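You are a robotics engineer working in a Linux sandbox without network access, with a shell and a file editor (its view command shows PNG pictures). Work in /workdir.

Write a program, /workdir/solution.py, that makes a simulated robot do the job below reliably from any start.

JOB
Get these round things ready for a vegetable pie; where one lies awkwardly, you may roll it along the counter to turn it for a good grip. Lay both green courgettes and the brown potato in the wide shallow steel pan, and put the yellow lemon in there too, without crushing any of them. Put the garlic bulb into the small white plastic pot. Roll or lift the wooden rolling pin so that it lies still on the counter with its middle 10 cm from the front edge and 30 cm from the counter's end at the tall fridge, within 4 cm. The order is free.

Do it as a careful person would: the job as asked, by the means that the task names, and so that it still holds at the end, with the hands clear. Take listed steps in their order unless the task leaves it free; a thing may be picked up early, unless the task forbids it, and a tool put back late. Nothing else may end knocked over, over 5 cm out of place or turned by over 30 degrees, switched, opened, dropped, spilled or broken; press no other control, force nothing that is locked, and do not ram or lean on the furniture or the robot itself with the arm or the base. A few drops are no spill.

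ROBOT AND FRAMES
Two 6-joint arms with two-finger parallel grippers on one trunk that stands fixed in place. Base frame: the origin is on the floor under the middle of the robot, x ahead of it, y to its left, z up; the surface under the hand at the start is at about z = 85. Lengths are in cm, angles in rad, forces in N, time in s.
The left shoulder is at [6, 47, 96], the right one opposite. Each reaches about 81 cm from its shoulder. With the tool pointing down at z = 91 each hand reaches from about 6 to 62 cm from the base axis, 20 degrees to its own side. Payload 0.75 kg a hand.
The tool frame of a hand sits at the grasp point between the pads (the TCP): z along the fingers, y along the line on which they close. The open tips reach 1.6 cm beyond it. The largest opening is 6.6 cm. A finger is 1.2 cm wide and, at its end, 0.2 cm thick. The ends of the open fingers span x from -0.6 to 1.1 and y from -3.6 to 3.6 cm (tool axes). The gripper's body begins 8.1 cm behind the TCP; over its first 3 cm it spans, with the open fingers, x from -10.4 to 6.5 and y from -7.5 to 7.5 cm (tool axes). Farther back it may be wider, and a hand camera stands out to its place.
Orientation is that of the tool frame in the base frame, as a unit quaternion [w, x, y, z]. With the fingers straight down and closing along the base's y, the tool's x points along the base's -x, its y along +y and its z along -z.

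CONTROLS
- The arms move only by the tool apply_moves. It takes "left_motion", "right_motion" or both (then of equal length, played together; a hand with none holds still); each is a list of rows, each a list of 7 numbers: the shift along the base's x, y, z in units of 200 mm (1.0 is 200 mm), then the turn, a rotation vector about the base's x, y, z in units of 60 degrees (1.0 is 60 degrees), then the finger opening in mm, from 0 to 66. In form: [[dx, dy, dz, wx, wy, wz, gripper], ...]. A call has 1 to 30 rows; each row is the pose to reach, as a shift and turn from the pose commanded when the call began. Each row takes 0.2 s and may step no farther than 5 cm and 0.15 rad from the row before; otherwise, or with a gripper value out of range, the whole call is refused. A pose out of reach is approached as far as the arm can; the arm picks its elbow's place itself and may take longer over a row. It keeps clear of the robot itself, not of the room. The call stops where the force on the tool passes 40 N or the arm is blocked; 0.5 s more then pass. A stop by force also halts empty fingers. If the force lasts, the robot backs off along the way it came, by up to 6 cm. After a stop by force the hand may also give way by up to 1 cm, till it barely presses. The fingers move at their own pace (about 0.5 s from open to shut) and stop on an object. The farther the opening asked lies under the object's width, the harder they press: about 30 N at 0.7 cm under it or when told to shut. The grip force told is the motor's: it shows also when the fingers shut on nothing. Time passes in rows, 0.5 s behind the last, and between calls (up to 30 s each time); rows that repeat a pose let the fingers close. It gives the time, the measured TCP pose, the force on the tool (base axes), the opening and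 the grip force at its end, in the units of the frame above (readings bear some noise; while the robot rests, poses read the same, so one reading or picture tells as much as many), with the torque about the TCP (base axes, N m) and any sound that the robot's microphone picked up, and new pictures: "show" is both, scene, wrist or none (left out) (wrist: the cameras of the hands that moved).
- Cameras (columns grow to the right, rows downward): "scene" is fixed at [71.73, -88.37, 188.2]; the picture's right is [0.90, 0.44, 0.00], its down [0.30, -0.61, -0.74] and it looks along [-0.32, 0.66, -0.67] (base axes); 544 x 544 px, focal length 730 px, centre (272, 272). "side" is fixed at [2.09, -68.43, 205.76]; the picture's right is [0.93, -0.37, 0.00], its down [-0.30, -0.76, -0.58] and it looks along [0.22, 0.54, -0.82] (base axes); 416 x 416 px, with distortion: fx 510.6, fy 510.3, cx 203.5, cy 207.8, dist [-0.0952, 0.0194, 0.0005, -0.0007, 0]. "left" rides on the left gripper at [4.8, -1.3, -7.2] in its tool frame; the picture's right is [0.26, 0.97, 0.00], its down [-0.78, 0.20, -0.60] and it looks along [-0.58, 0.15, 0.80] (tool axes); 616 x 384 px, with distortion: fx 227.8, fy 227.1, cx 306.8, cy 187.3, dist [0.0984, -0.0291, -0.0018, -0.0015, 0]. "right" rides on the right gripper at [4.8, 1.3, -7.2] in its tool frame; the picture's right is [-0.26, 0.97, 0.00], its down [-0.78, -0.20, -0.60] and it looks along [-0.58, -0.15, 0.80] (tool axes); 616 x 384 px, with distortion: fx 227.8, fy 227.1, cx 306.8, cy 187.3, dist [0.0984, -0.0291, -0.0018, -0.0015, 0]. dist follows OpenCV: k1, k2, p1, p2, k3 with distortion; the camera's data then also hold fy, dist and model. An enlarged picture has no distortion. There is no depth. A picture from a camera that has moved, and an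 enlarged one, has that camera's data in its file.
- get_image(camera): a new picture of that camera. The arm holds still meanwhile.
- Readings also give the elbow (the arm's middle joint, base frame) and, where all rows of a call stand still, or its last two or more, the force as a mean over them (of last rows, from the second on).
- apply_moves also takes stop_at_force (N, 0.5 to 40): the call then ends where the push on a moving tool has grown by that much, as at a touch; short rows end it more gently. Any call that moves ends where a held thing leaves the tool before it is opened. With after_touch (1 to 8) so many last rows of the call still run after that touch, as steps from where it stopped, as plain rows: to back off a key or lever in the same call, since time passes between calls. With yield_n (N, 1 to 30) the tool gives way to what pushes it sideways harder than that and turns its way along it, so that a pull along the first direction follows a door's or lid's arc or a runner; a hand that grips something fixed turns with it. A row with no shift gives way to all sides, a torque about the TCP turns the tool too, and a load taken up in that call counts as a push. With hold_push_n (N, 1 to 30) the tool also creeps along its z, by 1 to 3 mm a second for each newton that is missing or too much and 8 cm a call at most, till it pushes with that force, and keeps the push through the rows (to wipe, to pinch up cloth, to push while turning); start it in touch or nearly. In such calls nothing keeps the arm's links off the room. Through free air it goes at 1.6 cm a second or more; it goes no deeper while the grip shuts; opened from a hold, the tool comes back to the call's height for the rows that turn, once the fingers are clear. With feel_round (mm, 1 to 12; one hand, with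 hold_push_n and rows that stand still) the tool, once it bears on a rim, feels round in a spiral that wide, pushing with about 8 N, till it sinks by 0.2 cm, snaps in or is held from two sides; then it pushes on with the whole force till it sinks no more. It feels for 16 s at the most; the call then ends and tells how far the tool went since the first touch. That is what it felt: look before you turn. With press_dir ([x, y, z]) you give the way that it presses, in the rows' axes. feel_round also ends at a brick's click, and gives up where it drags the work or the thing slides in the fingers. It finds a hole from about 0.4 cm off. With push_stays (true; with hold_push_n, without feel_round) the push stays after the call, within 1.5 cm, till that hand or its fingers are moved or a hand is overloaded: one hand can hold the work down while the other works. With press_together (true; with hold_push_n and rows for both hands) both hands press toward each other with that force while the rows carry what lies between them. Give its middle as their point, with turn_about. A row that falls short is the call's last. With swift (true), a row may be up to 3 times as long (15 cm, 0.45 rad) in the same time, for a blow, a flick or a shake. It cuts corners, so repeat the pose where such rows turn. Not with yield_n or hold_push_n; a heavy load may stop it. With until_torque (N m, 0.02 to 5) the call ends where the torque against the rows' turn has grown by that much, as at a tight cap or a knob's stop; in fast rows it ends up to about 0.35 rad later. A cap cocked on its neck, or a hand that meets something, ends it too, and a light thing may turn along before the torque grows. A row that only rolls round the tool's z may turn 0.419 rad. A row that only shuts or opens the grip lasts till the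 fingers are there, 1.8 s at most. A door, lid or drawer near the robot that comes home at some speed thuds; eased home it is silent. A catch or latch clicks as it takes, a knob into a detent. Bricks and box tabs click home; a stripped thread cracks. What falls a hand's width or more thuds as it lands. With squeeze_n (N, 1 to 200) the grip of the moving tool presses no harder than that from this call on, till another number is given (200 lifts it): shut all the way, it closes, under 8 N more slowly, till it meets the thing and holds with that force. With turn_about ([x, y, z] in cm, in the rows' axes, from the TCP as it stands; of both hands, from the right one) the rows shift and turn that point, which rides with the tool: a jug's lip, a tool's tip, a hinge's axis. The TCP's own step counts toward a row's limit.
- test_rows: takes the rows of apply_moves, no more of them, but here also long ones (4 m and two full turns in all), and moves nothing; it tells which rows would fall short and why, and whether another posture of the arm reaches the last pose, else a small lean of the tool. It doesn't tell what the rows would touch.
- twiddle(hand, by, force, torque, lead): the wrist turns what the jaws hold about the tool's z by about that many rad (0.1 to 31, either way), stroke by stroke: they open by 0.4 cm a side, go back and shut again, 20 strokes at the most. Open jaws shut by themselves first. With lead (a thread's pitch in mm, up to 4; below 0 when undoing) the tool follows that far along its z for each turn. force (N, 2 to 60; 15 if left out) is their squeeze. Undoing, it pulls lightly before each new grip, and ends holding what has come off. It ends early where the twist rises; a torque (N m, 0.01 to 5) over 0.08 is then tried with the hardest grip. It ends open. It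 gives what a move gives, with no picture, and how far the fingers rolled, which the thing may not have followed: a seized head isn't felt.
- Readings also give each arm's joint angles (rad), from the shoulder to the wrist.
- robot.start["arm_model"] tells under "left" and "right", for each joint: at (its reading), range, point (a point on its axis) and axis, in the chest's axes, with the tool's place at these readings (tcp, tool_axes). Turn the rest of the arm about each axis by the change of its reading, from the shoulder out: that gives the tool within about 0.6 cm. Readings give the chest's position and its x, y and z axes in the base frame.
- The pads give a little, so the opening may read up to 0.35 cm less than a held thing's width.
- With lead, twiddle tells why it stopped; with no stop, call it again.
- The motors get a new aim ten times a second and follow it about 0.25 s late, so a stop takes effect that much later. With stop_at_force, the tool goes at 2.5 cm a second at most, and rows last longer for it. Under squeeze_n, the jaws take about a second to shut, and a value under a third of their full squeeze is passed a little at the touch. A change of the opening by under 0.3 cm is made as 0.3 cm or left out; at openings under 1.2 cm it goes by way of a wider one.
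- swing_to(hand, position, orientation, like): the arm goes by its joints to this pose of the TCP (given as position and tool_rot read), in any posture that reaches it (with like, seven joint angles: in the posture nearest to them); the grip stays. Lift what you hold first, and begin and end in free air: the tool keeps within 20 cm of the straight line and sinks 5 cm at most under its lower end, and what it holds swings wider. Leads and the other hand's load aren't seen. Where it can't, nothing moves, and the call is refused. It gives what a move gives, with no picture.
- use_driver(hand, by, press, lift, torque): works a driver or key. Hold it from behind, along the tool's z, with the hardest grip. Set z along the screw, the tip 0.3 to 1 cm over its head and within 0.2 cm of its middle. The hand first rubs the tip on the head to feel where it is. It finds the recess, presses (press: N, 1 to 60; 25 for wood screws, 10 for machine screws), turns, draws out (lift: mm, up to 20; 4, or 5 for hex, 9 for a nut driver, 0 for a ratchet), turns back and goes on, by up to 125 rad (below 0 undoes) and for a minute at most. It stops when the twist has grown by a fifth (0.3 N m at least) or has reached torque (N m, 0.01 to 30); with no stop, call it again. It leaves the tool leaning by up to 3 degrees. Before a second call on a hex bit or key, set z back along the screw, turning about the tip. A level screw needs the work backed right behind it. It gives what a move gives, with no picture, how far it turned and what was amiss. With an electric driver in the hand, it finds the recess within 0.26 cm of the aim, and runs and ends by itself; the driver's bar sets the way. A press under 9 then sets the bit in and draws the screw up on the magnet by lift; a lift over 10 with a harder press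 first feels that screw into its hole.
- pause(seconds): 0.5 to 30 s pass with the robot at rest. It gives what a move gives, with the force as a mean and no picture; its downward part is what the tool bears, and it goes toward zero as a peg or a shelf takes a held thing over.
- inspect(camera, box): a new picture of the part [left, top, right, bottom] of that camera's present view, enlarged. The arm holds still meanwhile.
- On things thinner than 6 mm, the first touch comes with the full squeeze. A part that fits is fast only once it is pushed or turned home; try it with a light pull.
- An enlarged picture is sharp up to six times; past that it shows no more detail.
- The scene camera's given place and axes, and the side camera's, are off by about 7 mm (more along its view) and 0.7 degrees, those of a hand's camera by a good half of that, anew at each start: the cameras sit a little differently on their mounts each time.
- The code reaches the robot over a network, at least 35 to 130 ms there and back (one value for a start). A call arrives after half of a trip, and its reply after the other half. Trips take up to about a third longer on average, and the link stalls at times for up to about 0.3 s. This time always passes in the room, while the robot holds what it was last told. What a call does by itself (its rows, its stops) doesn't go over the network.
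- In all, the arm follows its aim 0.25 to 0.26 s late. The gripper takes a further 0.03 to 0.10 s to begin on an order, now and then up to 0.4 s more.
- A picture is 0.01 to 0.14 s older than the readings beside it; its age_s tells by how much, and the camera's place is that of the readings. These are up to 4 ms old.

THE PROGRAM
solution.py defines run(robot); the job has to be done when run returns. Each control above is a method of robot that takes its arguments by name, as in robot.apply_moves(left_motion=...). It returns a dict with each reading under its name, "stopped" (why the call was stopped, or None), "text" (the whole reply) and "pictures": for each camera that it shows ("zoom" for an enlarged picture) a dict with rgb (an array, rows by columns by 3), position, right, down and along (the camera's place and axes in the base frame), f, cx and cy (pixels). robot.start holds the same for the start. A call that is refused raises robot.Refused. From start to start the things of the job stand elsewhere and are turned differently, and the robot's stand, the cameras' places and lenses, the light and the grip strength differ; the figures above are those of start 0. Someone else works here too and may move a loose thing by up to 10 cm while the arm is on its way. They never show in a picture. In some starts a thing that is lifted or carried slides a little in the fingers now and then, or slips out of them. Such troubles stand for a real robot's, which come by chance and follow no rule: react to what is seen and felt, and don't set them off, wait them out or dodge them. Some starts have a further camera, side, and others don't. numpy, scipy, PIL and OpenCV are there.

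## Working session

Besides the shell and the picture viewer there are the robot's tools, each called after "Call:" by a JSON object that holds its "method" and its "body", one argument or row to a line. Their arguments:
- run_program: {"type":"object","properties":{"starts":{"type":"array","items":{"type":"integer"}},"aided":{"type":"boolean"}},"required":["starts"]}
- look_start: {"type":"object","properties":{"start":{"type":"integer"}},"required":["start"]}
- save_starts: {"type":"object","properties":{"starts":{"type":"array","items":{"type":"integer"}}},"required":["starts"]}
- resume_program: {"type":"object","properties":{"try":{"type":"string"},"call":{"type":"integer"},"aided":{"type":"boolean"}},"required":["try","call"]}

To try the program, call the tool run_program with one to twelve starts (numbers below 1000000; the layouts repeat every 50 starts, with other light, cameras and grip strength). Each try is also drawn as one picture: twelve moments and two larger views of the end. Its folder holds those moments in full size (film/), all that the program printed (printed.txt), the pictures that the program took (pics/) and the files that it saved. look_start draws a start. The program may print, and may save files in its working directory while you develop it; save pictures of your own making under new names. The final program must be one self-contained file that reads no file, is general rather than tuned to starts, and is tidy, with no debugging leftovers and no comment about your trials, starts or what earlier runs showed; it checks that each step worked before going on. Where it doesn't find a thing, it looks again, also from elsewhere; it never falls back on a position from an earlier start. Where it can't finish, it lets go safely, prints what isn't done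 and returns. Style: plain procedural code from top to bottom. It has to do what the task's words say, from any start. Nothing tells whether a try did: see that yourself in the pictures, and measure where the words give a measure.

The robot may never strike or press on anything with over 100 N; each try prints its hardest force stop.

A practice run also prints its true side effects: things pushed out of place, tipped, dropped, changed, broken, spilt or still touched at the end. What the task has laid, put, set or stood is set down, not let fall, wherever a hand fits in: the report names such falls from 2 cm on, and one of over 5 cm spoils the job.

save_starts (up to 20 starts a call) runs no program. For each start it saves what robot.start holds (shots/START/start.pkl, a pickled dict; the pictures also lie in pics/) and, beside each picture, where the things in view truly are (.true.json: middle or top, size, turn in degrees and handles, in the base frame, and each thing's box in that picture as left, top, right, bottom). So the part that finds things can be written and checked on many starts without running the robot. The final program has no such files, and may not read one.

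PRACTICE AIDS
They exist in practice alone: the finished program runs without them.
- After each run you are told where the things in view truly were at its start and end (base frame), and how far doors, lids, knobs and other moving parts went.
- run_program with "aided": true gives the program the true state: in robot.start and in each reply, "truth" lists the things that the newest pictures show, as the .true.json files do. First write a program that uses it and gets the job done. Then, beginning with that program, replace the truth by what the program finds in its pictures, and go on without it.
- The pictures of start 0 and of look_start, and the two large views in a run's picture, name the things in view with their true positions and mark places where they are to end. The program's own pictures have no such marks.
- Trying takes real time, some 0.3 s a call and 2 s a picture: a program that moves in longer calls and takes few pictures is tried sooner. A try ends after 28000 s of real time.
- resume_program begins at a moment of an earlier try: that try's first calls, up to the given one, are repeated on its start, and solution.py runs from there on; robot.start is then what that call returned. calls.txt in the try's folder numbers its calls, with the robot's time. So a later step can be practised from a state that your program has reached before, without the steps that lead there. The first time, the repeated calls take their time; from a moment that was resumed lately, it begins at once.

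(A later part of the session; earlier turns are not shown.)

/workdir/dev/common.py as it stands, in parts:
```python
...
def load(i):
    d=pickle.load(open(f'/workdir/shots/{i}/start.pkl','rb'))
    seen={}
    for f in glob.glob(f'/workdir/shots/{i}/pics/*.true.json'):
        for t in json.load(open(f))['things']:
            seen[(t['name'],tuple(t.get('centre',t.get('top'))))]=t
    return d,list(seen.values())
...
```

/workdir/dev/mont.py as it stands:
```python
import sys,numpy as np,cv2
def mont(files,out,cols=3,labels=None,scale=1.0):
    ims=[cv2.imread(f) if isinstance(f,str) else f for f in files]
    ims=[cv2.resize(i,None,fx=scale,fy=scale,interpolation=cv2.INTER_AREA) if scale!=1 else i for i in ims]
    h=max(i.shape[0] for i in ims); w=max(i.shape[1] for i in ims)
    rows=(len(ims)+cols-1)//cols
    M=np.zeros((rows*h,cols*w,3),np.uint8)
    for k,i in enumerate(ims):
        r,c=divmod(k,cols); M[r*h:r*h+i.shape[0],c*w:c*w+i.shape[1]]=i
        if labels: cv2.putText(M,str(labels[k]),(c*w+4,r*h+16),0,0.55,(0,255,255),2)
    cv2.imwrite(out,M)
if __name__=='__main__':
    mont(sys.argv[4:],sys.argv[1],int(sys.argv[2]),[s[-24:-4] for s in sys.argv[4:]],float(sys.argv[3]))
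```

```bash
cd /workdir; cat > dev/t_moved.py <<'E'
import sys; sys.path.insert(0,'/workdir/dev')
from common import *
np.set_printoptions(precision=1,suppress=True,linewidth=200)
for f in sorted(glob.glob(sys.argv[1])):
    L=pickle.load(open(f,'rb')); last={}
    for i,r in enumerate(L):
        T=r.get('truth') or []
        for t in T:
            n=t['name']
            if n not in('wide steel pan','deli pot','unpeeled potato','garlic','lemon','rolling pin','courgette'): continue
            c=np.array(t['centre']); old=last.setdefault(n,[])
            if len(old)<(2 if n=='courgette' else 1) and all(np.linalg.norm(c-o[0])>1 for o in old): old.append([c,i]); continue
            o=min(old,key=lambda o:np.linalg.norm(c-o[0])); d=np.linalg.norm(c-o[0])
            held=any(q.get(h+'_finger_force',0)>5 and 2<q.get(h+'_opening',0) for q in L[o[1]:i+1] for h in('left','right')) and (n.split()[-1] in r['tag'] or r['tag'] in('survey','park'))
            if d>2 and not held: print(f[5:16],o[1],i,r['tag'],n,o[0],c)
            o[:]=[c,i]
E
python3 dev/t_moved.py 'runs/0[01][08]*/log.pkl'; python3 dev/t_moved.py 'runs/003*/log.pkl' 2>&1 | tail; grep -l "left the tool" runs/*/calls.txt; python3 - <<'E'
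import pickle,glob
for f in sorted(glob.glob('/workdir/runs/0*/log.pkl')):
    try: L=pickle.load(open(f,'rb'))
    except Exception as e: continue
    for i,r in enumerate(L):
        if isinstance(r,dict) and r.get('stopped') and 'force' not in r['stopped']: print(f[14:25],i,r['tag'],r['stopped'][:90])
E
```

```text
008_start0/ 131 131 first courgette courgette [56.5  8.5 87.5] [48.8  7.1 87.1]
008_start0/ 131 132 first courgette courgette [48.8  7.1 87.1] [56.5  8.5 87.5]
008_start0/ 132 132 first courgette courgette [56.5  8.5 87.5] [48.8  7.1 87.1]
008_start0/ 132 133 park courgette [48.8  7.1 87.1] [56.5  8.5 87.5]
008_start0/ 133 133 park courgette [56.5  8.5 87.5] [48.8  7.1 87.1]
008_start0/ 133 134 park courgette [48.8  7.1 87.1] [56.5  8.5 87.5]
008_start0/ 134 134 park courgette [56.5  8.5 87.5] [48.8  7.1 87.1]
008_start0/ 134 135 park courgette [48.8  7.1 87.1] [56.5  8.5 87.5]
008_start0/ 135 135 park courgette [56.5  8.5 87.5] [48.8  7.1 87.1]
008_start0/ 135 136 survey courgette [48.8  7.1 87.1] [56.5  8.5 87.5]
008_start0/ 136 136 survey courgette [56.5  8.5 87.5] [48.8  7.1 87.1]
008_start1/ 109 109 second courgette courgette [ 61.3 -12.   87.5] [59.9 -4.  87.5]
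008_start1/ 109 110 second courgette courgette [59.9 -4.  87.5] [ 61.3 -12.   87.5]
008_start1/ 110 110 second courgette courgette [ 61.3 -12.   87.5] [59.9 -4.  87.5]
008_start1/ 110 111 park courgette [59.9 -4.  87.5] [ 61.3 -12.   87.5]
008_start1/ 111 111 park courgette [ 61.3 -12.   87.5] [59.9 -4.  87.5]
008_start1/ 111 112 park courgette [59.9 -4.  87.5] [ 61.3 -12.   87.5]
008_start1/ 112 112 park courgette [ 61.3 -12.   87.5] [59.9 -4.  87.5]
008_start1/ 112 113 park courgette [59.9 -4.  87.5] [ 61.3 -12.   87.5]
008_start1/ 113 113 park courgette [ 61.3 -12.   87.5] [59.9 -4.  87.5]
008_start1/ 113 114 survey courgette [59.9 -4.  87.5] [ 61.3 -12.   87.5]
008_start1/ 114 114 survey courgette [ 61.3 -12.   87.5] [59.9 -4.  87.5]
008_start1/ 114 115 potato courgette [59.9 -4.  87.5] [ 61.3 -12.   87.5]
008_start1/ 115 115 potato courgette [ 61.3 -12.   87.5] [59.9 -4.  87.5]
008_start1/ 115 116 potato courgette [59.9 -4.  87.5] [ 61.3 -12.   87.5]
008_start1/ 116 116 potato courgette [ 61.3 -12.   87.5] [59.9 -4.  87.5]
008_start1/ 116 117 potato courgette [59.9 -4.  87.5] [ 61.3 -12.   87.5]
008_start1/ 117 117 potato courgette [ 61.3 -12.   87.5] [59.9 -4.  87.5]
008_start1/ 117 118 potato courgette [59.9 -4.  87.5] [ 61.3 -12.   87.5]
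008_start1/ 118 118 potato courgette [ 61.3 -12.   87.5] [59.9 -4.  87.5]
008_start1/ 118 119 potato courgette [59.9 -4.  87.5] [ 61.3 -12.   87.5]
008_start1/ 119 119 potato courgette [ 61.3 -12.   87.5] [59.9 -4.  87.5]
008_start1/ 119 120 potato courgette [59.9 -4.  87.5] [ 61.3 -12.   87.5]
008_start1/ 120 120 potato courgette [ 61.3 -12.   87.5] [59.9 -4.  87.5]
008_start1/ 120 121 potato courgette [59.9 -4.  87.5] [ 61.3 -12.   87.5]
008_start1/ 121 121 potato courgette [ 61.3 -12.   87.5] [59.9 -4.  87.5]
008_start1/ 121 122 potato courgette [59.9 -4.  87.5] [ 61.3 -12.   87.5]
008_start1/ 122 122 potato courgette [ 61.3 -12.   87.5] [59.9 -4.  87.5]
008_start1/ 122 123 potato courgette [59.9 -4.  87.5] [ 61.3 -12.   87.5]
008_start1/ 123 123 potato courgette [ 61.3 -12.   87.5] [59.9 -4.  87.5]
008_start1/ 123 124 potato courgette [59.9 -4.  87.5] [ 61.3 -12.   87.5]
008_start1/ 124 124 potato courgette [ 61.3 -12.   87.5] [59.9 -4.  87.5]
008_start1/ 124 125 potato courgette [59.9 -4.  87.5] [ 61.3 -12.   87.5]
008_start1/ 125 125 potato courgette [ 61.3 -12.   87.5] [59.9 -4.  87.5]
008_start1/ 125 126 potato courgette [59.9 -4.  87.5] [ 61.3 -12.   87.5]
008_start1/ 126 126 potato courgette [ 61.3 -12.   87.5] [59.9 -4.  87.5]
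008_start1/ 126 127 potato courgette [59.9 -4.  87.5] [ 61.3 -12.   87.5]
008_start1/ 127 127 potato courgette [ 61.3 -12.   87.5] [59.9 -4.  87.5]
008_start1/ 127 128 potato courgette [59.9 -4.  87.5] [ 61.3 -12.   87.5]
008_start1/ 128 128 potato courgette [ 61.3 -12.   87.5] [59.9 -4.  87.5]
008_start1/ 128 129 potato courgette [59.9 -4.  87.5] [ 61.3 -12.   87.5]
008_start1/ 129 129 potato courgette [ 61.3 -12.   87.5] [59.9 -4.  87.5]
008_start1/ 129 130 park courgette [59.9 -4.  87.5] [ 61.3 -12.   87.5]
008_start1/ 130 130 park courgette [ 61.3 -12.   87.5] [59.9 -4.  87.5]
008_start1/ 130 131 park courgette [59.9 -4.  87.5] [ 61.3 -12.   87.5]
008_start1/ 131 131 park courgette [ 61.3 -12.   87.5] [59.9 -4.  87.5]
008_start1/ 131 132 survey courgette [59.9 -4.  87.5] [ 61.3 -12.   87.5]
008_start1/ 132 132 survey courgette [ 61.3 -12.   87.5] [59.9 -4.  87.5]
008_start1/ 132 133 potato courgette [59.9 -4.  87.5] [ 61.3 -12.   87.5]
008_start1/ 133 133 potato courgette [ 61.3 -12.   87.5] [59.9 -4.  87.5]
008_start1/ 133 134 potato courgette [59.9 -4.  87.5] [ 61.3 -12.   87.5]
008_start1/ 134 134 potato courgette [ 61.3 -12.   87.5] [59.9 -4.  87.5]
008_start1/ 134 135 potato courgette [59.9 -4.  87.5] [ 61.3 -12.   87.5]
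008_start1/ 135 135 potato courgette [ 61.3 -12.   87.5] [59.9 -4.  87.5]
008_start1/ 135 136 potato courgette [59.9 -4.  87.5] [ 61.3 -12.   87.5]
008_start1/ 136 136 potato courgette [ 61.3 -12.   87.5] [59.9 -4.  87.5]
008_start1/ 136 137 potato courgette [59.9 -4.  87.5] [ 61.3 -12.   87.5]
008_start1/ 137 137 potato courgette [ 61.3 -12.   87.5] [59.9 -4.  87.5]
008_start1/ 137 138 potato courgette [59.9 -4.  87.5] [ 61.3 -12.   87.5]
008_start1/ 138 138 potato courgette [ 61.3 -12.   87.5] [59.9 -4.  87.5]
008_start1/ 138 139 potato courgette [59.9 -4.  87.5] [ 61.3 -12.   87.5]
008_start1/ 139 139 potato courgette [ 61.3 -12.   87.5] [59.9 -4.  87.5]
008_start1/ 139 140 potato courgette [59.9 -4.  87.5] [ 61.3 -12.   87.5]
008_start1/ 140 140 potato courgette [ 61.3 -12.   87.5] [59.9 -4.  87.5]
008_start1/ 140 141 potato courgette [59.9 -4.  87.5] [ 61.3 -12.   87.5]
008_start1/ 141 141 potato courgette [ 61.3 -12.   87.5] [59.9 -4.  87.5]
008_start1/ 141 142 potato courgette [59.9 -4.  87.5] [ 61.3 -12.   87.5]
008_start1/ 142 142 potato courgette [ 61.3 -12.   87.5] [59.9 -4.  87.5]
008_start1/ 142 143 potato courgette [59.9 -4.  87.5] [ 61.3 -12.   87.5]
008_start1/ 143 143 potato courgette [ 61.3 -12.   87.5] [59.9 -4.  87.5]
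008_start1/ 143 144 potato courgette [59.9 -4.  87.5] [ 61.3 -12.   87.5]
008_start1/ 144 144 potato courgette [ 61.3 -12.   87.5] [59.9 -4.  87.5]
008_start1/ 144 145 potato courgette [59.9 -4.  87.5] [ 61.3 -12.   87.5]
008_start1/ 145 145 potato courgette [ 61.3 -12.   87.5] [59.9 -4.  87.5]
008_start1/ 145 146 potato courgette [59.9 -4.  87.5] [ 61.3 -12.   87.5]
008_start1/ 146 146 potato courgette [ 61.3 -12.   87.5] [59.9 -4.  87.5]
008_start1/ 146 147 potato courgette [59.9 -4.  87.5] [ 61.3 -12.   87.5]
008_start1/ 147 147 potato courgette [ 61.3 -12.   87.5] [59.9 -4.  87.5]
008_start1/ 147 148 potato courgette [59.9 -4.  87.5] [ 61.3 -12.   87.5]
008_start1/ 148 148 potato courgette [ 61.3 -12.   87.5] [59.9 -4.  87.5]
008_start1/ 148 149 park courgette [59.9 -4.  87.5] [ 61.3 -12.   87.5]
008_start1/ 149 149 park courgette [ 61.3 -12.   87.5] [59.9 -4.  87.5]
008_start1/ 149 150 park courgette [59.9 -4.  87.5] [ 61.3 -12.   87.5]
008_start1/ 150 150 park courgette [ 61.3 -12.   87.5] [59.9 -4.  87.5]
008_start1/ 150 151 park courgette [59.9 -4.  87.5] [ 61.3 -12.   87.5]
008_start1/ 151 151 park courgette [ 61.3 -12.   87.5] [59.9 -4.  87.5]
008_start1/ 151 152 survey courgette [59.9 -4.  87.5] [ 61.3 -12.   87.5]
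008_start1/ 152 152 survey courgette [ 61.3 -12.   87.5] [59.9 -4.  87.5]
008_start2/ 35 36 garlic garlic [62.5 24.9 89.6] [62.5 24.8 87.4]
008_start2/ 94 94 second courgette courgette [ 61.5 -11.8  87.5] [50.3 -5.5 87.5]
008_start2/ 94 95 second courgette courgette [50.3 -5.5 87.5] [ 61.5 -11.8  87.5]
008_start2/ 95 95 second courgette courgette [ 61.5 -11.8  87.5] [50.3 -5.5 87.5]
008_start2/ 95 96 park courgette [50.3 -5.5 87.5] [ 61.5 -11.8  87.5]
008_start2/ 96 96 park courgette [ 61.5 -11.8  87.5] [50.3 -5.5 87.5]
008_start2/ 96 97 park courgette [50.3 -5.5 87.5] [ 61.5 -11.8  87.5]
008_start2/ 97 97 park courgette [ 61.5 -11.8  87.5] [50.3 -5.5 87.5]
008_start2/ 97 98 park courgette [50.3 -5.5 87.5] [ 61.5 -11.8  87.5]
008_start2/ 98 98 park courgette [ 61.5 -11.8  87.5] [50.3 -5.5 87.5]
008_start2/ 98 99 survey courgette [50.3 -5.5 87.5] [ 61.5 -11.8  87.5]
008_start2/ 99 99 survey courgette [ 61.5 -11.8  87.5] [50.3 -5.5 87.5]
008_start2/ 99 100 rolling pin courgette [50.3 -5.5 87.5] [ 61.5 -11.8  87.5]
008_start2/ 100 100 rolling pin courgette [ 61.5 -11.8  87.5] [50.3 -5.5 87.5]
008_start2/ 100 101 rolling pin courgette [50.3 -5.5 87.5] [ 61.5 -11.8  87.5]
008_start2/ 101 101 rolling pin courgette [ 61.5 -11.8  87.5] [50.3 -5.5 87.5]
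008_start2/ 101 102 rolling pin courgette [50.3 -5.5 87.5] [ 61.5 -11.8  87.5]
008_start2/ 102 102 rolling pin courgette [ 61.5 -11.8  87.5] [50.3 -5.5 87.5]
008_start2/ 102 103 rolling pin courgette [50.3 -5.5 87.5] [ 61.5 -11.8  87.5]
008_start2/ 103 103 rolling pin courgette [ 61.5 -11.8  87.5] [50.3 -5.5 87.5]
008_start2/ 103 104 rolling pin courgette [50.3 -5.5 87.5] [ 61.5 -11.8  87.5]
008_start2/ 104 104 rolling pin courgette [ 61.5 -11.8  87.5] [50.3 -5.5 87.5]
008_start2/ 104 105 rolling pin courgette [50.3 -5.5 87.5] [ 61.5 -11.8  87.5]
008_start2/ 105 105 rolling pin courgette [ 61.5 -11.8  87.5] [50.3 -5.5 87.5]
008_start2/ 105 106 rolling pin courgette [50.3 -5.5 87.5] [ 61.5 -11.8  87.5]
008_start2/ 106 106 rolling pin courgette [ 61.5 -11.8  87.5] [50.3 -5.5 87.5]
008_start2/ 106 107 rolling pin courgette [50.3 -5.5 87.5] [ 61.5 -11.8  87.5]
008_start2/ 107 107 rolling pin courgette [ 61.5 -11.8  87.5] [50.3 -5.5 87.5]
008_start2/ 107 108 rolling pin courgette [50.3 -5.5 87.5] [ 61.5 -11.8  87.5]
008_start2/ 108 108 rolling pin courgette [ 61.5 -11.8  87.5] [50.3 -5.5 87.5]
008_start2/ 108 109 rolling pin courgette [50.3 -5.5 87.5] [ 61.5 -11.8  87.5]
008_start2/ 109 109 rolling pin courgette [ 61.5 -11.8  87.5] [50.3 -5.5 87.5]
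008_start2/ 109 110 rolling pin courgette [50.3 -5.5 87.5] [ 61.5 -11.8  87.5]
008_start2/ 110 110 rolling pin courgette [ 61.5 -11.8  87.5] [50.3 -5.5 87.5]
008_start2/ 110 111 rolling pin courgette [50.3 -5.5 87.5] [ 61.5 -11.8  87.5]
008_start2/ 111 111 rolling pin courgette [ 61.5 -11.8  87.5] [50.3 -5.5 87.5]
008_start2/ 111 112 rolling pin courgette [50.3 -5.5 87.5] [ 61.5 -11.8  87.5]
008_start2/ 112 112 rolling pin courgette [ 61.5 -11.8  87.5] [50.3 -5.5 87.5]
008_start2/ 112 113 rolling pin courgette [50.3 -5.5 87.5] [ 61.5 -11.8  87.5]
008_start2/ 113 113 rolling pin courgette [ 61.5 -11.8  87.5] [50.3 -5.5 87.5]
008_start2/ 113 114 rolling pin courgette [50.3 -5.5 87.5] [ 61.5 -11.8  87.5]
008_start2/ 114 114 rolling pin courgette [ 61.5 -11.8  87.5] [50.3 -5.5 87.5]
008_start2/ 114 115 park courgette [50.3 -5.5 87.5] [ 61.5 -11.8  87.5]
008_start2/ 115 115 park courgette [ 61.5 -11.8  87.5] [50.3 -5.5 87.5]
008_start2/ 115 116 park courgette [50.3 -5.5 87.5] [ 61.5 -11.8  87.5]
008_start2/ 116 116 park courgette [ 61.5 -11.8  87.5] [50.3 -5.5 87.5]
008_start2/ 116 117 survey courgette [50.3 -5.5 87.5] [ 61.5 -11.8  87.5]
008_start2/ 117 117 survey courgette [ 61.5 -11.8  87.5] [50.3 -5.5 87.5]
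008_start9/ 166 166 second courgette courgette [62.6 -8.1 87.5] [58.6 -1.7 87.1]
008_start9/ 166 167 second courgette courgette [58.6 -1.7 87.1] [62.6 -8.1 87.5]
008_start9/ 167 167 second courgette courgette [62.6 -8.1 87.5] [58.6 -1.8 87.1]
008_start9/ 167 168 park courgette [58.6 -1.8 87.1] [62.6 -8.1 87.5]
008_start9/ 168 168 park courgette [62.6 -8.1 87.5] [58.6 -1.8 87.1]
008_start9/ 168 169 park courgette [58.6 -1.8 87.1] [62.6 -8.1 87.5]
008_start9/ 169 169 park courgette [62.6 -8.1 87.5] [58.6 -1.8 87.1]
008_start9/ 169 170 park courgette [58.6 -1.8 87.1] [62.6 -8.1 87.5]
008_start9/ 170 170 park courgette [62.6 -8.1 87.5] [58.6 -1.8 87.1]
008_start9/ 170 171 survey courgette [58.6 -1.8 87.1] [62.6 -8.1 87.5]
008_start9/ 171 171 survey courgette [62.6 -8.1 87.5] [58.6 -1.8 87.1]
010_start53 157 157 first courgette courgette [46.4 23.6 96.2] [47.2 16.7 87.5]
010_start53 163 163 first courgette courgette [46.6 23.5 87.5] [47.2 16.7 87.5]
010_start53 163 164 first courgette courgette [47.2 16.7 87.5] [46.6 23.5 87.5]
010_start53 164 164 first courgette courgette [46.6 23.5 87.5] [47.2 16.7 87.5]
010_start53 164 165 park courgette [47.2 16.7 87.5] [46.6 23.5 87.5]
010_start53 165 165 park courgette [46.6 23.5 87.5] [47.2 16.7 87.5]
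010_start53 165 166 park courgette [47.2 16.7 87.5] [46.6 23.5 87.5]
010_start53 166 166 park courgette [46.6 23.5 87.5] [47.2 16.7 87.5]
010_start53 166 167 survey courgette [47.2 16.7 87.5] [46.6 23.5 87.5]
010_start53 167 167 survey courgette [46.6 23.5 87.5] [47.2 16.7 87.5]
010_start53 167 168 survey courgette [47.2 16.7 87.5] [46.6 23.5 87.5]
010_start53 168 168 survey courgette [46.6 23.5 87.5] [47.2 16.7 87.5]
010_start53 168 169 survey courgette [47.2 16.7 87.5] [46.6 23.5 87.5]
010_start53 169 169 survey courgette [46.6 23.5 87.5] [47.2 16.7 87.5]
010_start53 169 170 survey courgette [47.2 16.7 87.5] [46.6 23.5 87.5]
010_start53 170 170 survey courgette [46.6 23.5 87.5] [47.2 16.7 87.5]
010_start53 170 171 rolling pin courgette [47.2 16.7 87.5] [46.6 23.5 87.5]
010_start53 171 171 rolling pin courgette [46.6 23.5 87.5] [47.2 16.7 87.5]
010_start53 171 172 rolling pin courgette [47.2 16.7 87.5] [46.6 23.5 87.5]
010_start53 172 172 rolling pin courgette [46.6 23.5 87.5] [47.2 16.7 87.5]
010_start53 172 173 rolling pin courgette [47.2 16.7 87.5] [46.6 23.5 87.5]
010_start53 173 173 rolling pin courgette [46.6 23.5 87.5] [47.2 16.7 87.5]
010_start53 173 174 rolling pin courgette [47.2 16.7 87.5] [46.6 23.5 87.5]
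010_start53 174 174 rolling pin courgette [46.6 23.5 87.5] [47.2 16.7 87.5]
010_start53 174 175 rolling pin courgette [47.2 16.7 87.5] [46.6 23.5 87.5]
010_start53 175 175 rolling pin courgette [46.6 23.5 87.5] [47.2 16.7 87.5]
010_start53 175 176 rolling pin courgette [47.2 16.7 87.5] [46.6 23.5 87.5]
010_start53 176 176 rolling pin courgette [46.6 23.5 87.5] [47.2 16.7 87.5]
010_start53 176 177 rolling pin courgette [47.2 16.7 87.5] [46.6 23.5 87.5]
010_start53 177 177 rolling pin courgette [46.6 23.5 87.5] [47.2 16.7 87.5]
010_start53 177 178 rolling pin courgette [47.2 16.7 87.5] [46.6 23.5 87.5]
010_start53 178 178 rolling pin courgette [46.6 23.5 87.5] [47.2 16.7 87.5]
010_start53 178 179 rolling pin courgette [47.2 16.7 87.5] [46.6 23.5 87.5]
010_start53 179 179 rolling pin courgette [46.6 23.5 87.5] [47.2 16.7 87.5]
010_start53 179 180 rolling pin courgette [47.2 16.7 87.5] [46.6 23.5 87.5]
010_start53 180 180 rolling pin courgette [46.6 23.5 87.5] [47.2 16.7 87.5]
010_start53 180 181 rolling pin courgette [47.2 16.7 87.5] [46.6 23.5 87.5]
010_start53 181 181 rolling pin courgette [46.6 23.5 87.5] [47.2 16.7 87.5]
010_start53 181 182 rolling pin courgette [47.2 16.7 87.5] [46.6 23.5 87.5]
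010_start53 182 182 rolling pin courgette [46.6 23.5 87.5] [47.2 16.7 87.5]
010_start53 182 183 rolling pin courgette [47.2 16.7 87.5] [46.6 23.5 87.5]
010_start53 183 183 rolling pin courgette [46.6 23.5 87.5] [47.2 16.7 87.5]
010_start53 183 184 rolling pin courgette [47.2 16.7 87.5] [46.6 23.5 87.5]
010_start53 184 184 rolling pin courgette [46.6 23.5 87.5] [47.2 16.7 87.5]
< truncated lines 202-786 >
...7 rolling pin courgette [ 58.8 -13.7  87.5] [ 67.8 -16.9  87.1]
010_start63 197 198 rolling pin courgette [ 67.8 -16.9  87.1] [ 58.8 -13.7  87.5]
010_start63 198 198 rolling pin courgette [ 58.8 -13.7  87.5] [ 67.8 -16.9  87.1]
010_start63 198 199 rolling pin courgette [ 67.8 -16.9  87.1] [ 58.8 -13.7  87.5]
010_start63 199 199 rolling pin courgette [ 58.8 -13.7  87.5] [ 67.8 -16.9  87.1]
010_start63 199 200 rolling pin courgette [ 67.8 -16.9  87.1] [ 58.8 -13.7  87.5]
010_start63 200 200 rolling pin courgette [ 58.8 -13.7  87.5] [ 67.8 -16.9  87.1]
010_start63 200 201 rolling pin courgette [ 67.8 -16.9  87.1] [ 58.8 -13.7  87.5]
010_start63 201 201 rolling pin courgette [ 58.8 -13.7  87.5] [ 67.8 -16.9  87.1]
010_start63 201 202 rolling pin courgette [ 67.8 -16.9  87.1] [ 58.8 -13.7  87.5]
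010_start63 202 202 rolling pin courgette [ 58.8 -13.7  87.5] [ 67.8 -16.9  87.1]
010_start63 202 203 rolling pin courgette [ 67.8 -16.9  87.1] [ 58.8 -13.7  87.5]
010_start63 203 203 rolling pin courgette [ 58.8 -13.7  87.5] [ 67.8 -16.9  87.1]
010_start63 203 204 park courgette [ 67.8 -16.9  87.1] [ 58.8 -13.7  87.5]
010_start63 204 204 park courgette [ 58.8 -13.7  87.5] [ 67.8 -16.9  87.1]
010_start63 204 205 park courgette [ 67.8 -16.9  87.1] [ 58.8 -13.7  87.5]
010_start63 205 205 park courgette [ 58.8 -13.7  87.5] [ 67.8 -16.9  87.1]
010_start63 205 206 survey courgette [ 67.8 -16.9  87.1] [ 58.8 -13.7  87.5]
010_start63 206 206 survey courgette [ 58.8 -13.7  87.5] [ 67.8 -16.9  87.1]
010_start63 206 207 survey courgette [ 67.8 -16.9  87.1] [ 58.8 -13.7  87.5]
010_start63 207 207 survey courgette [ 58.8 -13.7  87.5] [ 67.8 -16.9  87.1]
010_start63 207 208 survey courgette [ 67.8 -16.9  87.1] [ 58.8 -13.7  87.5]
010_start63 208 208 survey courgette [ 58.8 -13.7  87.5] [ 67.8 -16.9  87.1]
010_start63 208 209 survey courgette [ 67.8 -16.9  87.1] [ 58.8 -13.7  87.5]
010_start63 209 209 survey courgette [ 58.8 -13.7  87.5] [ 67.8 -16.9  87.1]
010_start63 209 210 verify courgette [ 67.8 -16.9  87.1] [ 58.8 -13.7  87.5]
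010_start63 210 210 verify courgette [ 58.8 -13.7  87.5] [ 67.8 -16.9  87.1]
010_start63 210 211 verify courgette [ 67.8 -16.9  87.1] [ 58.8 -13.7  87.5]
010_start63 211 211 verify courgette [ 58.8 -13.7  87.5] [ 67.8 -16.9  87.1]
010_start63 211 212 verify courgette [ 67.8 -16.9  87.1] [ 58.8 -13.7  87.5]
010_start63 212 212 verify courgette [ 58.8 -13.7  87.5] [ 67.8 -16.9  87.1]
010_start63 212 213 verify courgette [ 67.8 -16.9  87.1] [ 58.8 -13.7  87.5]
010_start63 213 213 verify courgette [ 58.8 -13.7  87.5] [ 67.8 -16.9  87.1]
010_start66 180 180 second courgette courgette [58.8 -6.1 87.1] [ 60.7 -12.7  98.4]
010_start66 186 186 second courgette courgette [58.8 -6.1 87.1] [ 63.2 -11.4  87.5]
010_start66 186 187 second courgette courgette [ 63.2 -11.4  87.5] [58.8 -6.1 87.1]
010_start66 187 187 second courgette courgette [58.8 -6.1 87.1] [ 63.2 -11.4  87.5]
010_start66 187 188 park courgette [ 63.2 -11.4  87.5] [58.8 -6.1 87.1]
010_start66 188 188 park courgette [58.8 -6.1 87.1] [ 63.2 -11.4  87.5]
010_start66 188 189 park courgette [ 63.2 -11.4  87.5] [58.8 -6.1 87.1]
010_start66 189 189 park courgette [58.8 -6.1 87.1] [ 63.2 -11.4  87.5]
010_start66 189 190 park courgette [ 63.2 -11.4  87.5] [58.8 -6.1 87.1]
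010_start66 190 190 park courgette [58.8 -6.1 87.1] [ 63.2 -11.4  87.5]
010_start66 190 191 survey courgette [ 63.2 -11.4  87.5] [58.8 -6.1 87.1]
010_start66 191 191 survey courgette [58.8 -6.1 87.1] [ 63.2 -11.4  87.5]
010_start66 191 192 survey courgette [ 63.2 -11.4  87.5] [58.8 -6.1 87.1]
010_start66 192 192 survey courgette [58.8 -6.1 87.1] [ 63.2 -11.4  87.5]
010_start66 192 193 survey courgette [ 63.2 -11.4  87.5] [58.8 -6.1 87.1]
010_start66 193 193 survey courgette [58.8 -6.1 87.1] [ 63.2 -11.4  87.5]
010_start66 193 194 survey courgette [ 63.2 -11.4  87.5] [58.8 -6.1 87.1]
010_start66 194 194 survey courgette [58.8 -6.1 87.1] [ 63.2 -11.4  87.5]
010_start66 194 195 verify courgette [ 63.2 -11.4  87.5] [58.8 -6.1 87.1]
010_start66 195 195 verify courgette [58.8 -6.1 87.1] [ 63.2 -11.4  87.5]
010_start66 195 196 verify courgette [ 63.2 -11.4  87.5] [58.8 -6.1 87.1]
010_start66 196 196 verify courgette [58.8 -6.1 87.1] [ 63.2 -11.4  87.5]
010_start66 196 197 verify courgette [ 63.2 -11.4  87.5] [58.8 -6.1 87.1]
010_start66 197 197 verify courgette [58.8 -6.1 87.1] [ 63.2 -11.4  87.5]
010_start66 197 198 verify courgette [ 63.2 -11.4  87.5] [58.8 -6.1 87.1]
010_start66 198 198 verify courgette [58.8 -6.1 87.1] [ 63.2 -11.4  87.5]
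010_start67 141 142 first courgette courgette [ 41.8 -12.3  87.1] [ 44.  -11.8  86.7]
010_start67 152 153 first courgette lemon [51.   3.6 88. ] [52.9  4.3 88. ]
010_start67 159 159 first courgette courgette [62.9 12.5 99.9] [56.6 11.1 87.5]
010_start67 165 165 first courgette courgette [64.7 11.8 87.1] [56.6 11.1 87.5]
010_start67 165 166 first courgette courgette [56.6 11.1 87.5] [64.7 11.8 87.1]
010_start67 166 166 first courgette courgette [64.7 11.8 87.1] [56.6 11.1 87.5]
010_start67 166 167 park courgette [56.6 11.1 87.5] [64.7 11.8 87.1]
010_start67 167 167 park courgette [64.7 11.8 87.1] [56.6 11.1 87.5]
010_start67 167 168 park courgette [56.6 11.1 87.5] [64.7 11.8 87.1]
010_start67 168 168 park courgette [64.7 11.8 87.1] [56.6 11.1 87.5]
010_start67 168 169 park courgette [56.6 11.1 87.5] [64.7 11.8 87.1]
010_start67 169 169 park courgette [64.7 11.8 87.1] [56.6 11.1 87.5]
010_start67 169 170 survey courgette [56.6 11.1 87.5] [64.7 11.8 87.1]
010_start67 170 170 survey courgette [64.7 11.8 87.1] [56.6 11.1 87.5]
010_start67 170 171 survey courgette [56.6 11.1 87.5] [64.7 11.8 87.1]
010_start67 171 171 survey courgette [64.7 11.8 87.1] [56.6 11.1 87.5]
010_start67 171 172 survey courgette [56.6 11.1 87.5] [64.7 11.8 87.1]
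010_start67 172 172 survey courgette [64.7 11.8 87.1] [56.6 11.1 87.5]
010_start67 172 173 survey courgette [56.6 11.1 87.5] [64.7 11.8 87.1]
010_start67 173 173 survey courgette [64.7 11.8 87.1] [56.6 11.1 87.5]
010_start67 173 174 rolling pin courgette [56.6 11.1 87.5] [64.7 11.8 87.1]
010_start67 174 174 rolling pin courgette [64.7 11.8 87.1] [56.6 11.1 87.5]
010_start67 174 175 rolling pin courgette [56.6 11.1 87.5] [64.7 11.8 87.1]
010_start67 175 175 rolling pin courgette [64.7 11.8 87.1] [56.6 11.1 87.5]
010_start67 175 176 rolling pin courgette [56.6 11.1 87.5] [64.7 11.8 87.1]
010_start67 176 176 rolling pin courgette [64.7 11.8 87.1] [56.6 11.1 87.5]
010_start67 176 177 rolling pin courgette [56.6 11.1 87.5] [64.7 11.8 87.1]
010_start67 177 177 rolling pin courgette [64.7 11.8 87.1] [56.6 11.1 87.5]
010_start67 177 178 rolling pin courgette [56.6 11.1 87.5] [64.7 11.8 87.1]
010_start67 178 178 rolling pin courgette [64.7 11.8 87.1] [56.6 11.1 87.5]
010_start67 178 179 rolling pin courgette [56.6 11.1 87.5] [64.7 11.8 87.1]
010_start67 179 179 rolling pin courgette [64.7 11.8 87.1] [56.6 11.1 87.5]
010_start67 179 180 rolling pin courgette [56.6 11.1 87.5] [64.7 11.8 87.1]
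010_start67 180 180 rolling pin courgette [64.7 11.8 87.1] [56.6 11.1 87.5]
010_start67 180 181 rolling pin courgette [56.6 11.1 87.5] [64.7 11.8 87.1]
010_start67 181 181 rolling pin courgette [64.7 11.8 87.1] [56.6 11.1 87.5]
010_start67 181 182 rolling pin courgette [56.6 11.1 87.5] [64.7 11.8 87.1]
010_start67 182 182 rolling pin courgette [64.7 11.8 87.1] [56.6 11.1 87.5]
010_start67 182 183 rolling pin courgette [56.6 11.1 87.5] [64.7 11.8 87.1]
010_start67 183 183 rolling pin courgette [64.7 11.8 87.1] [56.6 11.1 87.5]
010_start67 183 184 rolling pin courgette [56.6 11.1 87.5] [64.7 11.8 87.1]
010_start67 184 184 rolling pin courgette [64.7 11.8 87.1] [56.6 11.1 87.5]
010_start67 184 185 rolling pin courgette [56.6 11.1 87.5] [64.7 11.8 87.1]
010_start67 185 185 rolling pin courgette [64.7 11.8 87.1] [56.6 11.1 87.5]
010_start67 185 186 rolling pin courgette [56.6 11.1 87.5] [64.7 11.8 87.1]
010_start67 186 186 rolling pin courgette [64.7 11.8 87.1] [56.6 11.1 87.5]
010_start67 186 187 rolling pin courgette [56.6 11.1 87.5] [64.7 11.8 87.1]
010_start67 187 187 rolling pin courgette [64.7 11.8 87.1] [56.6 11.1 87.5]
010_start67 187 188 rolling pin courgette [56.6 11.1 87.5] [64.7 11.8 87.1]
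010_start67 188 188 rolling pin courgette [64.7 11.8 87.1] [56.6 11.1 87.5]
010_start67 188 189 rolling pin courgette [56.6 11.1 87.5] [64.7 11.8 87.1]
010_start67 189 189 rolling pin courgette [64.7 11.8 87.1] [56.6 11.1 87.5]
010_start67 189 190 park courgette [56.6 11.1 87.5] [64.7 11.8 87.1]
010_start67 190 190 park courgette [64.7 11.8 87.1] [56.6 11.1 87.5]
010_start67 190 191 park courgette [56.6 11.1 87.5] [64.7 11.8 87.1]
010_start67 191 191 park courgette [64.7 11.8 87.1] [56.6 11.1 87.5]
010_start67 191 192 survey courgette [56.6 11.1 87.5] [64.7 11.8 87.1]
010_start67 192 192 survey courgette [64.7 11.8 87.1] [56.6 11.1 87.5]
010_start67 192 193 survey courgette [56.6 11.1 87.5] [64.7 11.8 87.1]
010_start67 193 193 survey courgette [64.7 11.8 87.1] [56.6 11.1 87.5]
010_start67 193 194 survey courgette [56.6 11.1 87.5] [64.7 11.8 87.1]
010_start67 194 194 survey courgette [64.7 11.8 87.1] [56.6 11.1 87.5]
010_start67 194 195 survey courgette [56.6 11.1 87.5] [64.7 11.8 87.1]
010_start67 195 195 survey courgette [64.7 11.8 87.1] [56.6 11.1 87.5]
010_start67 195 196 verify courgette [56.6 11.1 87.5] [64.7 11.8 87.1]
010_start67 196 196 verify courgette [64.7 11.8 87.1] [56.6 11.1 87.5]
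010_start67 196 197 verify courgette [56.6 11.1 87.5] [64.7 11.8 87.1]
010_start67 197 197 verify courgette [64.7 11.8 87.1] [56.6 11.1 87.5]
010_start67 197 198 verify courgette [56.6 11.1 87.5] [64.7 11.8 87.1]
010_start67 198 198 verify courgette [64.7 11.8 87.1] [56.6 11.1 87.5]
010_start67 198 199 verify courgette [56.6 11.1 87.5] [64.7 11.8 87.1]
010_start67 199 199 verify courgette [64.7 11.8 87.1] [56.6 11.1 87.5]
010_start68 271 271 first courgette courgette [62.  15.7 98.3] [64.  20.8 87.1]
010_start68 277 277 first courgette courgette [64.8 14.2 87.5] [64.  20.8 87.1]
010_start68 277 278 first courgette courgette [64.  20.8 87.1] [64.7 14.2 87.5]
010_start68 278 278 first courgette courgette [64.7 14.2 87.5] [64.  20.8 87.1]
010_start68 278 279 park courgette [64.  20.8 87.1] [64.7 14.2 87.5]
010_start68 279 279 park courgette [64.7 14.2 87.5] [64.  20.8 87.1]
010_start68 279 280 park courgette [64.  20.8 87.1] [64.7 14.2 87.5]
010_start68 280 280 park courgette [64.7 14.2 87.5] [64.  20.8 87.1]
010_start68 280 281 park courgette [64.  20.8 87.1] [64.7 14.2 87.5]
010_start68 281 281 park courgette [64.7 14.2 87.5] [64.  20.8 87.1]
010_start68 281 282 survey courgette [64.  20.8 87.1] [64.7 14.2 87.5]
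010_start68 282 282 survey courgette [64.7 14.2 87.5] [64.  20.8 87.1]
010_start68 282 283 survey courgette [64.  20.8 87.1] [64.7 14.2 87.5]
010_start68 283 283 survey courgette [64.7 14.2 87.5] [64.  20.8 87.1]
010_start68 283 284 survey courgette [64.  20.8 87.1] [64.7 14.2 87.5]
010_start68 284 284 survey courgette [64.7 14.2 87.5] [64.  20.8 87.1]
010_start68 284 285 survey courgette [64.  20.8 87.1] [64.7 14.2 87.5]
010_start68 285 285 survey courgette [64.7 14.2 87.5] [64.  20.8 87.1]
010_start68 285 286 rolling pin courgette [64.  20.8 87.1] [64.7 14.2 87.5]
010_start68 286 286 rolling pin courgette [64.7 14.2 87.5] [64.  20.8 87.1]
010_start68 286 287 rolling pin courgette [64.  20.8 87.1] [64.7 14.2 87.5]
010_start68 287 287 rolling pin courgette [64.7 14.2 87.5] [64.  20.8 87.1]
010_start68 287 288 rolling pin courgette [64.  20.8 87.1] [64.7 14.2 87.5]
010_start68 288 288 rolling pin courgette [64.7 14.2 87.5] [64.  20.8 87.1]
010_start68 288 289 rolling pin courgette [64.  20.8 87.1] [64.7 14.2 87.5]
010_start68 289 289 rolling pin courgette [64.7 14.2 87.5] [64.  20.8 87.1]
010_start68 289 290 rolling pin courgette [64.  20.8 87.1] [64.7 14.2 87.5]
010_start68 290 290 rolling pin courgette [64.7 14.2 87.5] [64.  20.8 87.1]
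010_start68 290 291 rolling pin courgette [64.  20.8 87.1] [64.7 14.2 87.5]
010_start68 291 291 rolling pin courgette [64.7 14.2 87.5] [64.  20.8 87.1]
010_start68 291 292 rolling pin courgette [64.  20.8 87.1] [64.7 14.2 87.5]
010_start68 292 292 rolling pin courgette [64.7 14.2 87.5] [64.  20.8 87.1]
010_start68 292 293 rolling pin courgette [64.  20.8 87.1] [64.7 14.2 87.5]
010_start68 293 293 rolling pin courgette [64.7 14.2 87.5] [64.  20.8 87.1]
010_start68 293 294 rolling pin courgette [64.  20.8 87.1] [64.7 14.2 87.5]
010_start68 294 294 rolling pin courgette [64.7 14.2 87.5] [64.  20.8 87.1]
010_start68 294 295 rolling pin courgette [64.  20.8 87.1] [64.7 14.2 87.5]
010_start68 295 295 rolling pin courgette [64.7 14.2 87.5] [64.  20.8 87.1]
010_start68 295 296 rolling pin courgette [64.  20.8 87.1] [64.7 14.2 87.5]
010_start68 296 296 rolling pin courgette [64.7 14.2 87.5] [64.  20.8 87.1]
010_start68 296 297 rolling pin courgette [64.  20.8 87.1] [64.7 14.2 87.5]
010_start68 297 297 rolling pin courgette [64.7 14.2 87.5] [64.  20.8 87.1]
010_start68 297 298 rolling pin courgette [64.  20.8 87.1] [64.7 14.2 87.5]
010_start68 298 298 rolling pin courgette [64.7 14.2 87.5] [64.  20.8 87.1]
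010_start68 298 299 rolling pin courgette [64.  20.8 87.1] [64.7 14.2 87.5]
010_start68 299 299 rolling pin courgette [64.7 14.2 87.5] [64.  20.8 87.1]
010_start68 298 299 rolling pin rolling pin [35.5 24.8 87.6] [33.1 24.8 87.6]
010_start68 299 300 park courgette [64.  20.8 87.1] [64.7 14.2 87.5]
010_start68 300 300 park courgette [64.7 14.2 87.5] [64.  20.8 87.1]
010_start68 300 301 park courgette [64.  20.8 87.1] [64.7 14.2 87.5]
010_start68 301 301 park courgette [64.7 14.2 87.5] [64.  20.8 87.1]
010_start68 301 302 survey courgette [64.  20.8 87.1] [64.7 14.2 87.5]
010_start68 302 302 survey courgette [64.7 14.2 87.5] [64.  20.8 87.1]
010_start68 302 303 survey courgette [64.  20.8 87.1] [64.7 14.2 87.5]
010_start68 303 303 survey courgette [64.7 14.2 87.5] [64.  20.8 87.1]
010_start68 303 304 survey courgette [64.  20.8 87.1] [64.7 14.2 87.5]
010_start68 304 304 survey courgette [64.7 14.2 87.5] [64.  20.8 87.1]
010_start68 304 305 survey courgette [64.  20.8 87.1] [64.7 14.2 87.5]
010_start68 305 305 survey courgette [64.7 14.2 87.5] [64.  20.8 87.1]
010_start68 305 306 verify courgette [64.  20.8 87.1] [64.7 14.2 87.5]
010_start68 306 306 verify courgette [64.7 14.2 87.5] [64.  20.8 87.1]
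010_start68 306 307 verify courgette [64.  20.8 87.1] [64.7 14.2 87.5]
010_start68 307 307 verify courgette [64.7 14.2 87.5] [64.  20.8 87.1]
010_start68 307 308 verify courgette [64.  20.8 87.1] [64.7 14.2 87.5]
010_start68 308 308 verify courgette [64.7 14.2 87.5] [64.  20.8 87.1]
010_start68 308 309 verify courgette [64.  20.8 87.1] [64.7 14.2 87.5]
010_start68 309 309 verify courgette [64.7 14.2 87.5] [64.  20.8 87.1]
009_start10 42 garlic stopped in row 5 (left hand): the held thing left the tool; the commanded pose is now the 
009_start13 104 first courgette stopped in row 19 (right hand): the arm was blocked (hand on something outside); the comma
```

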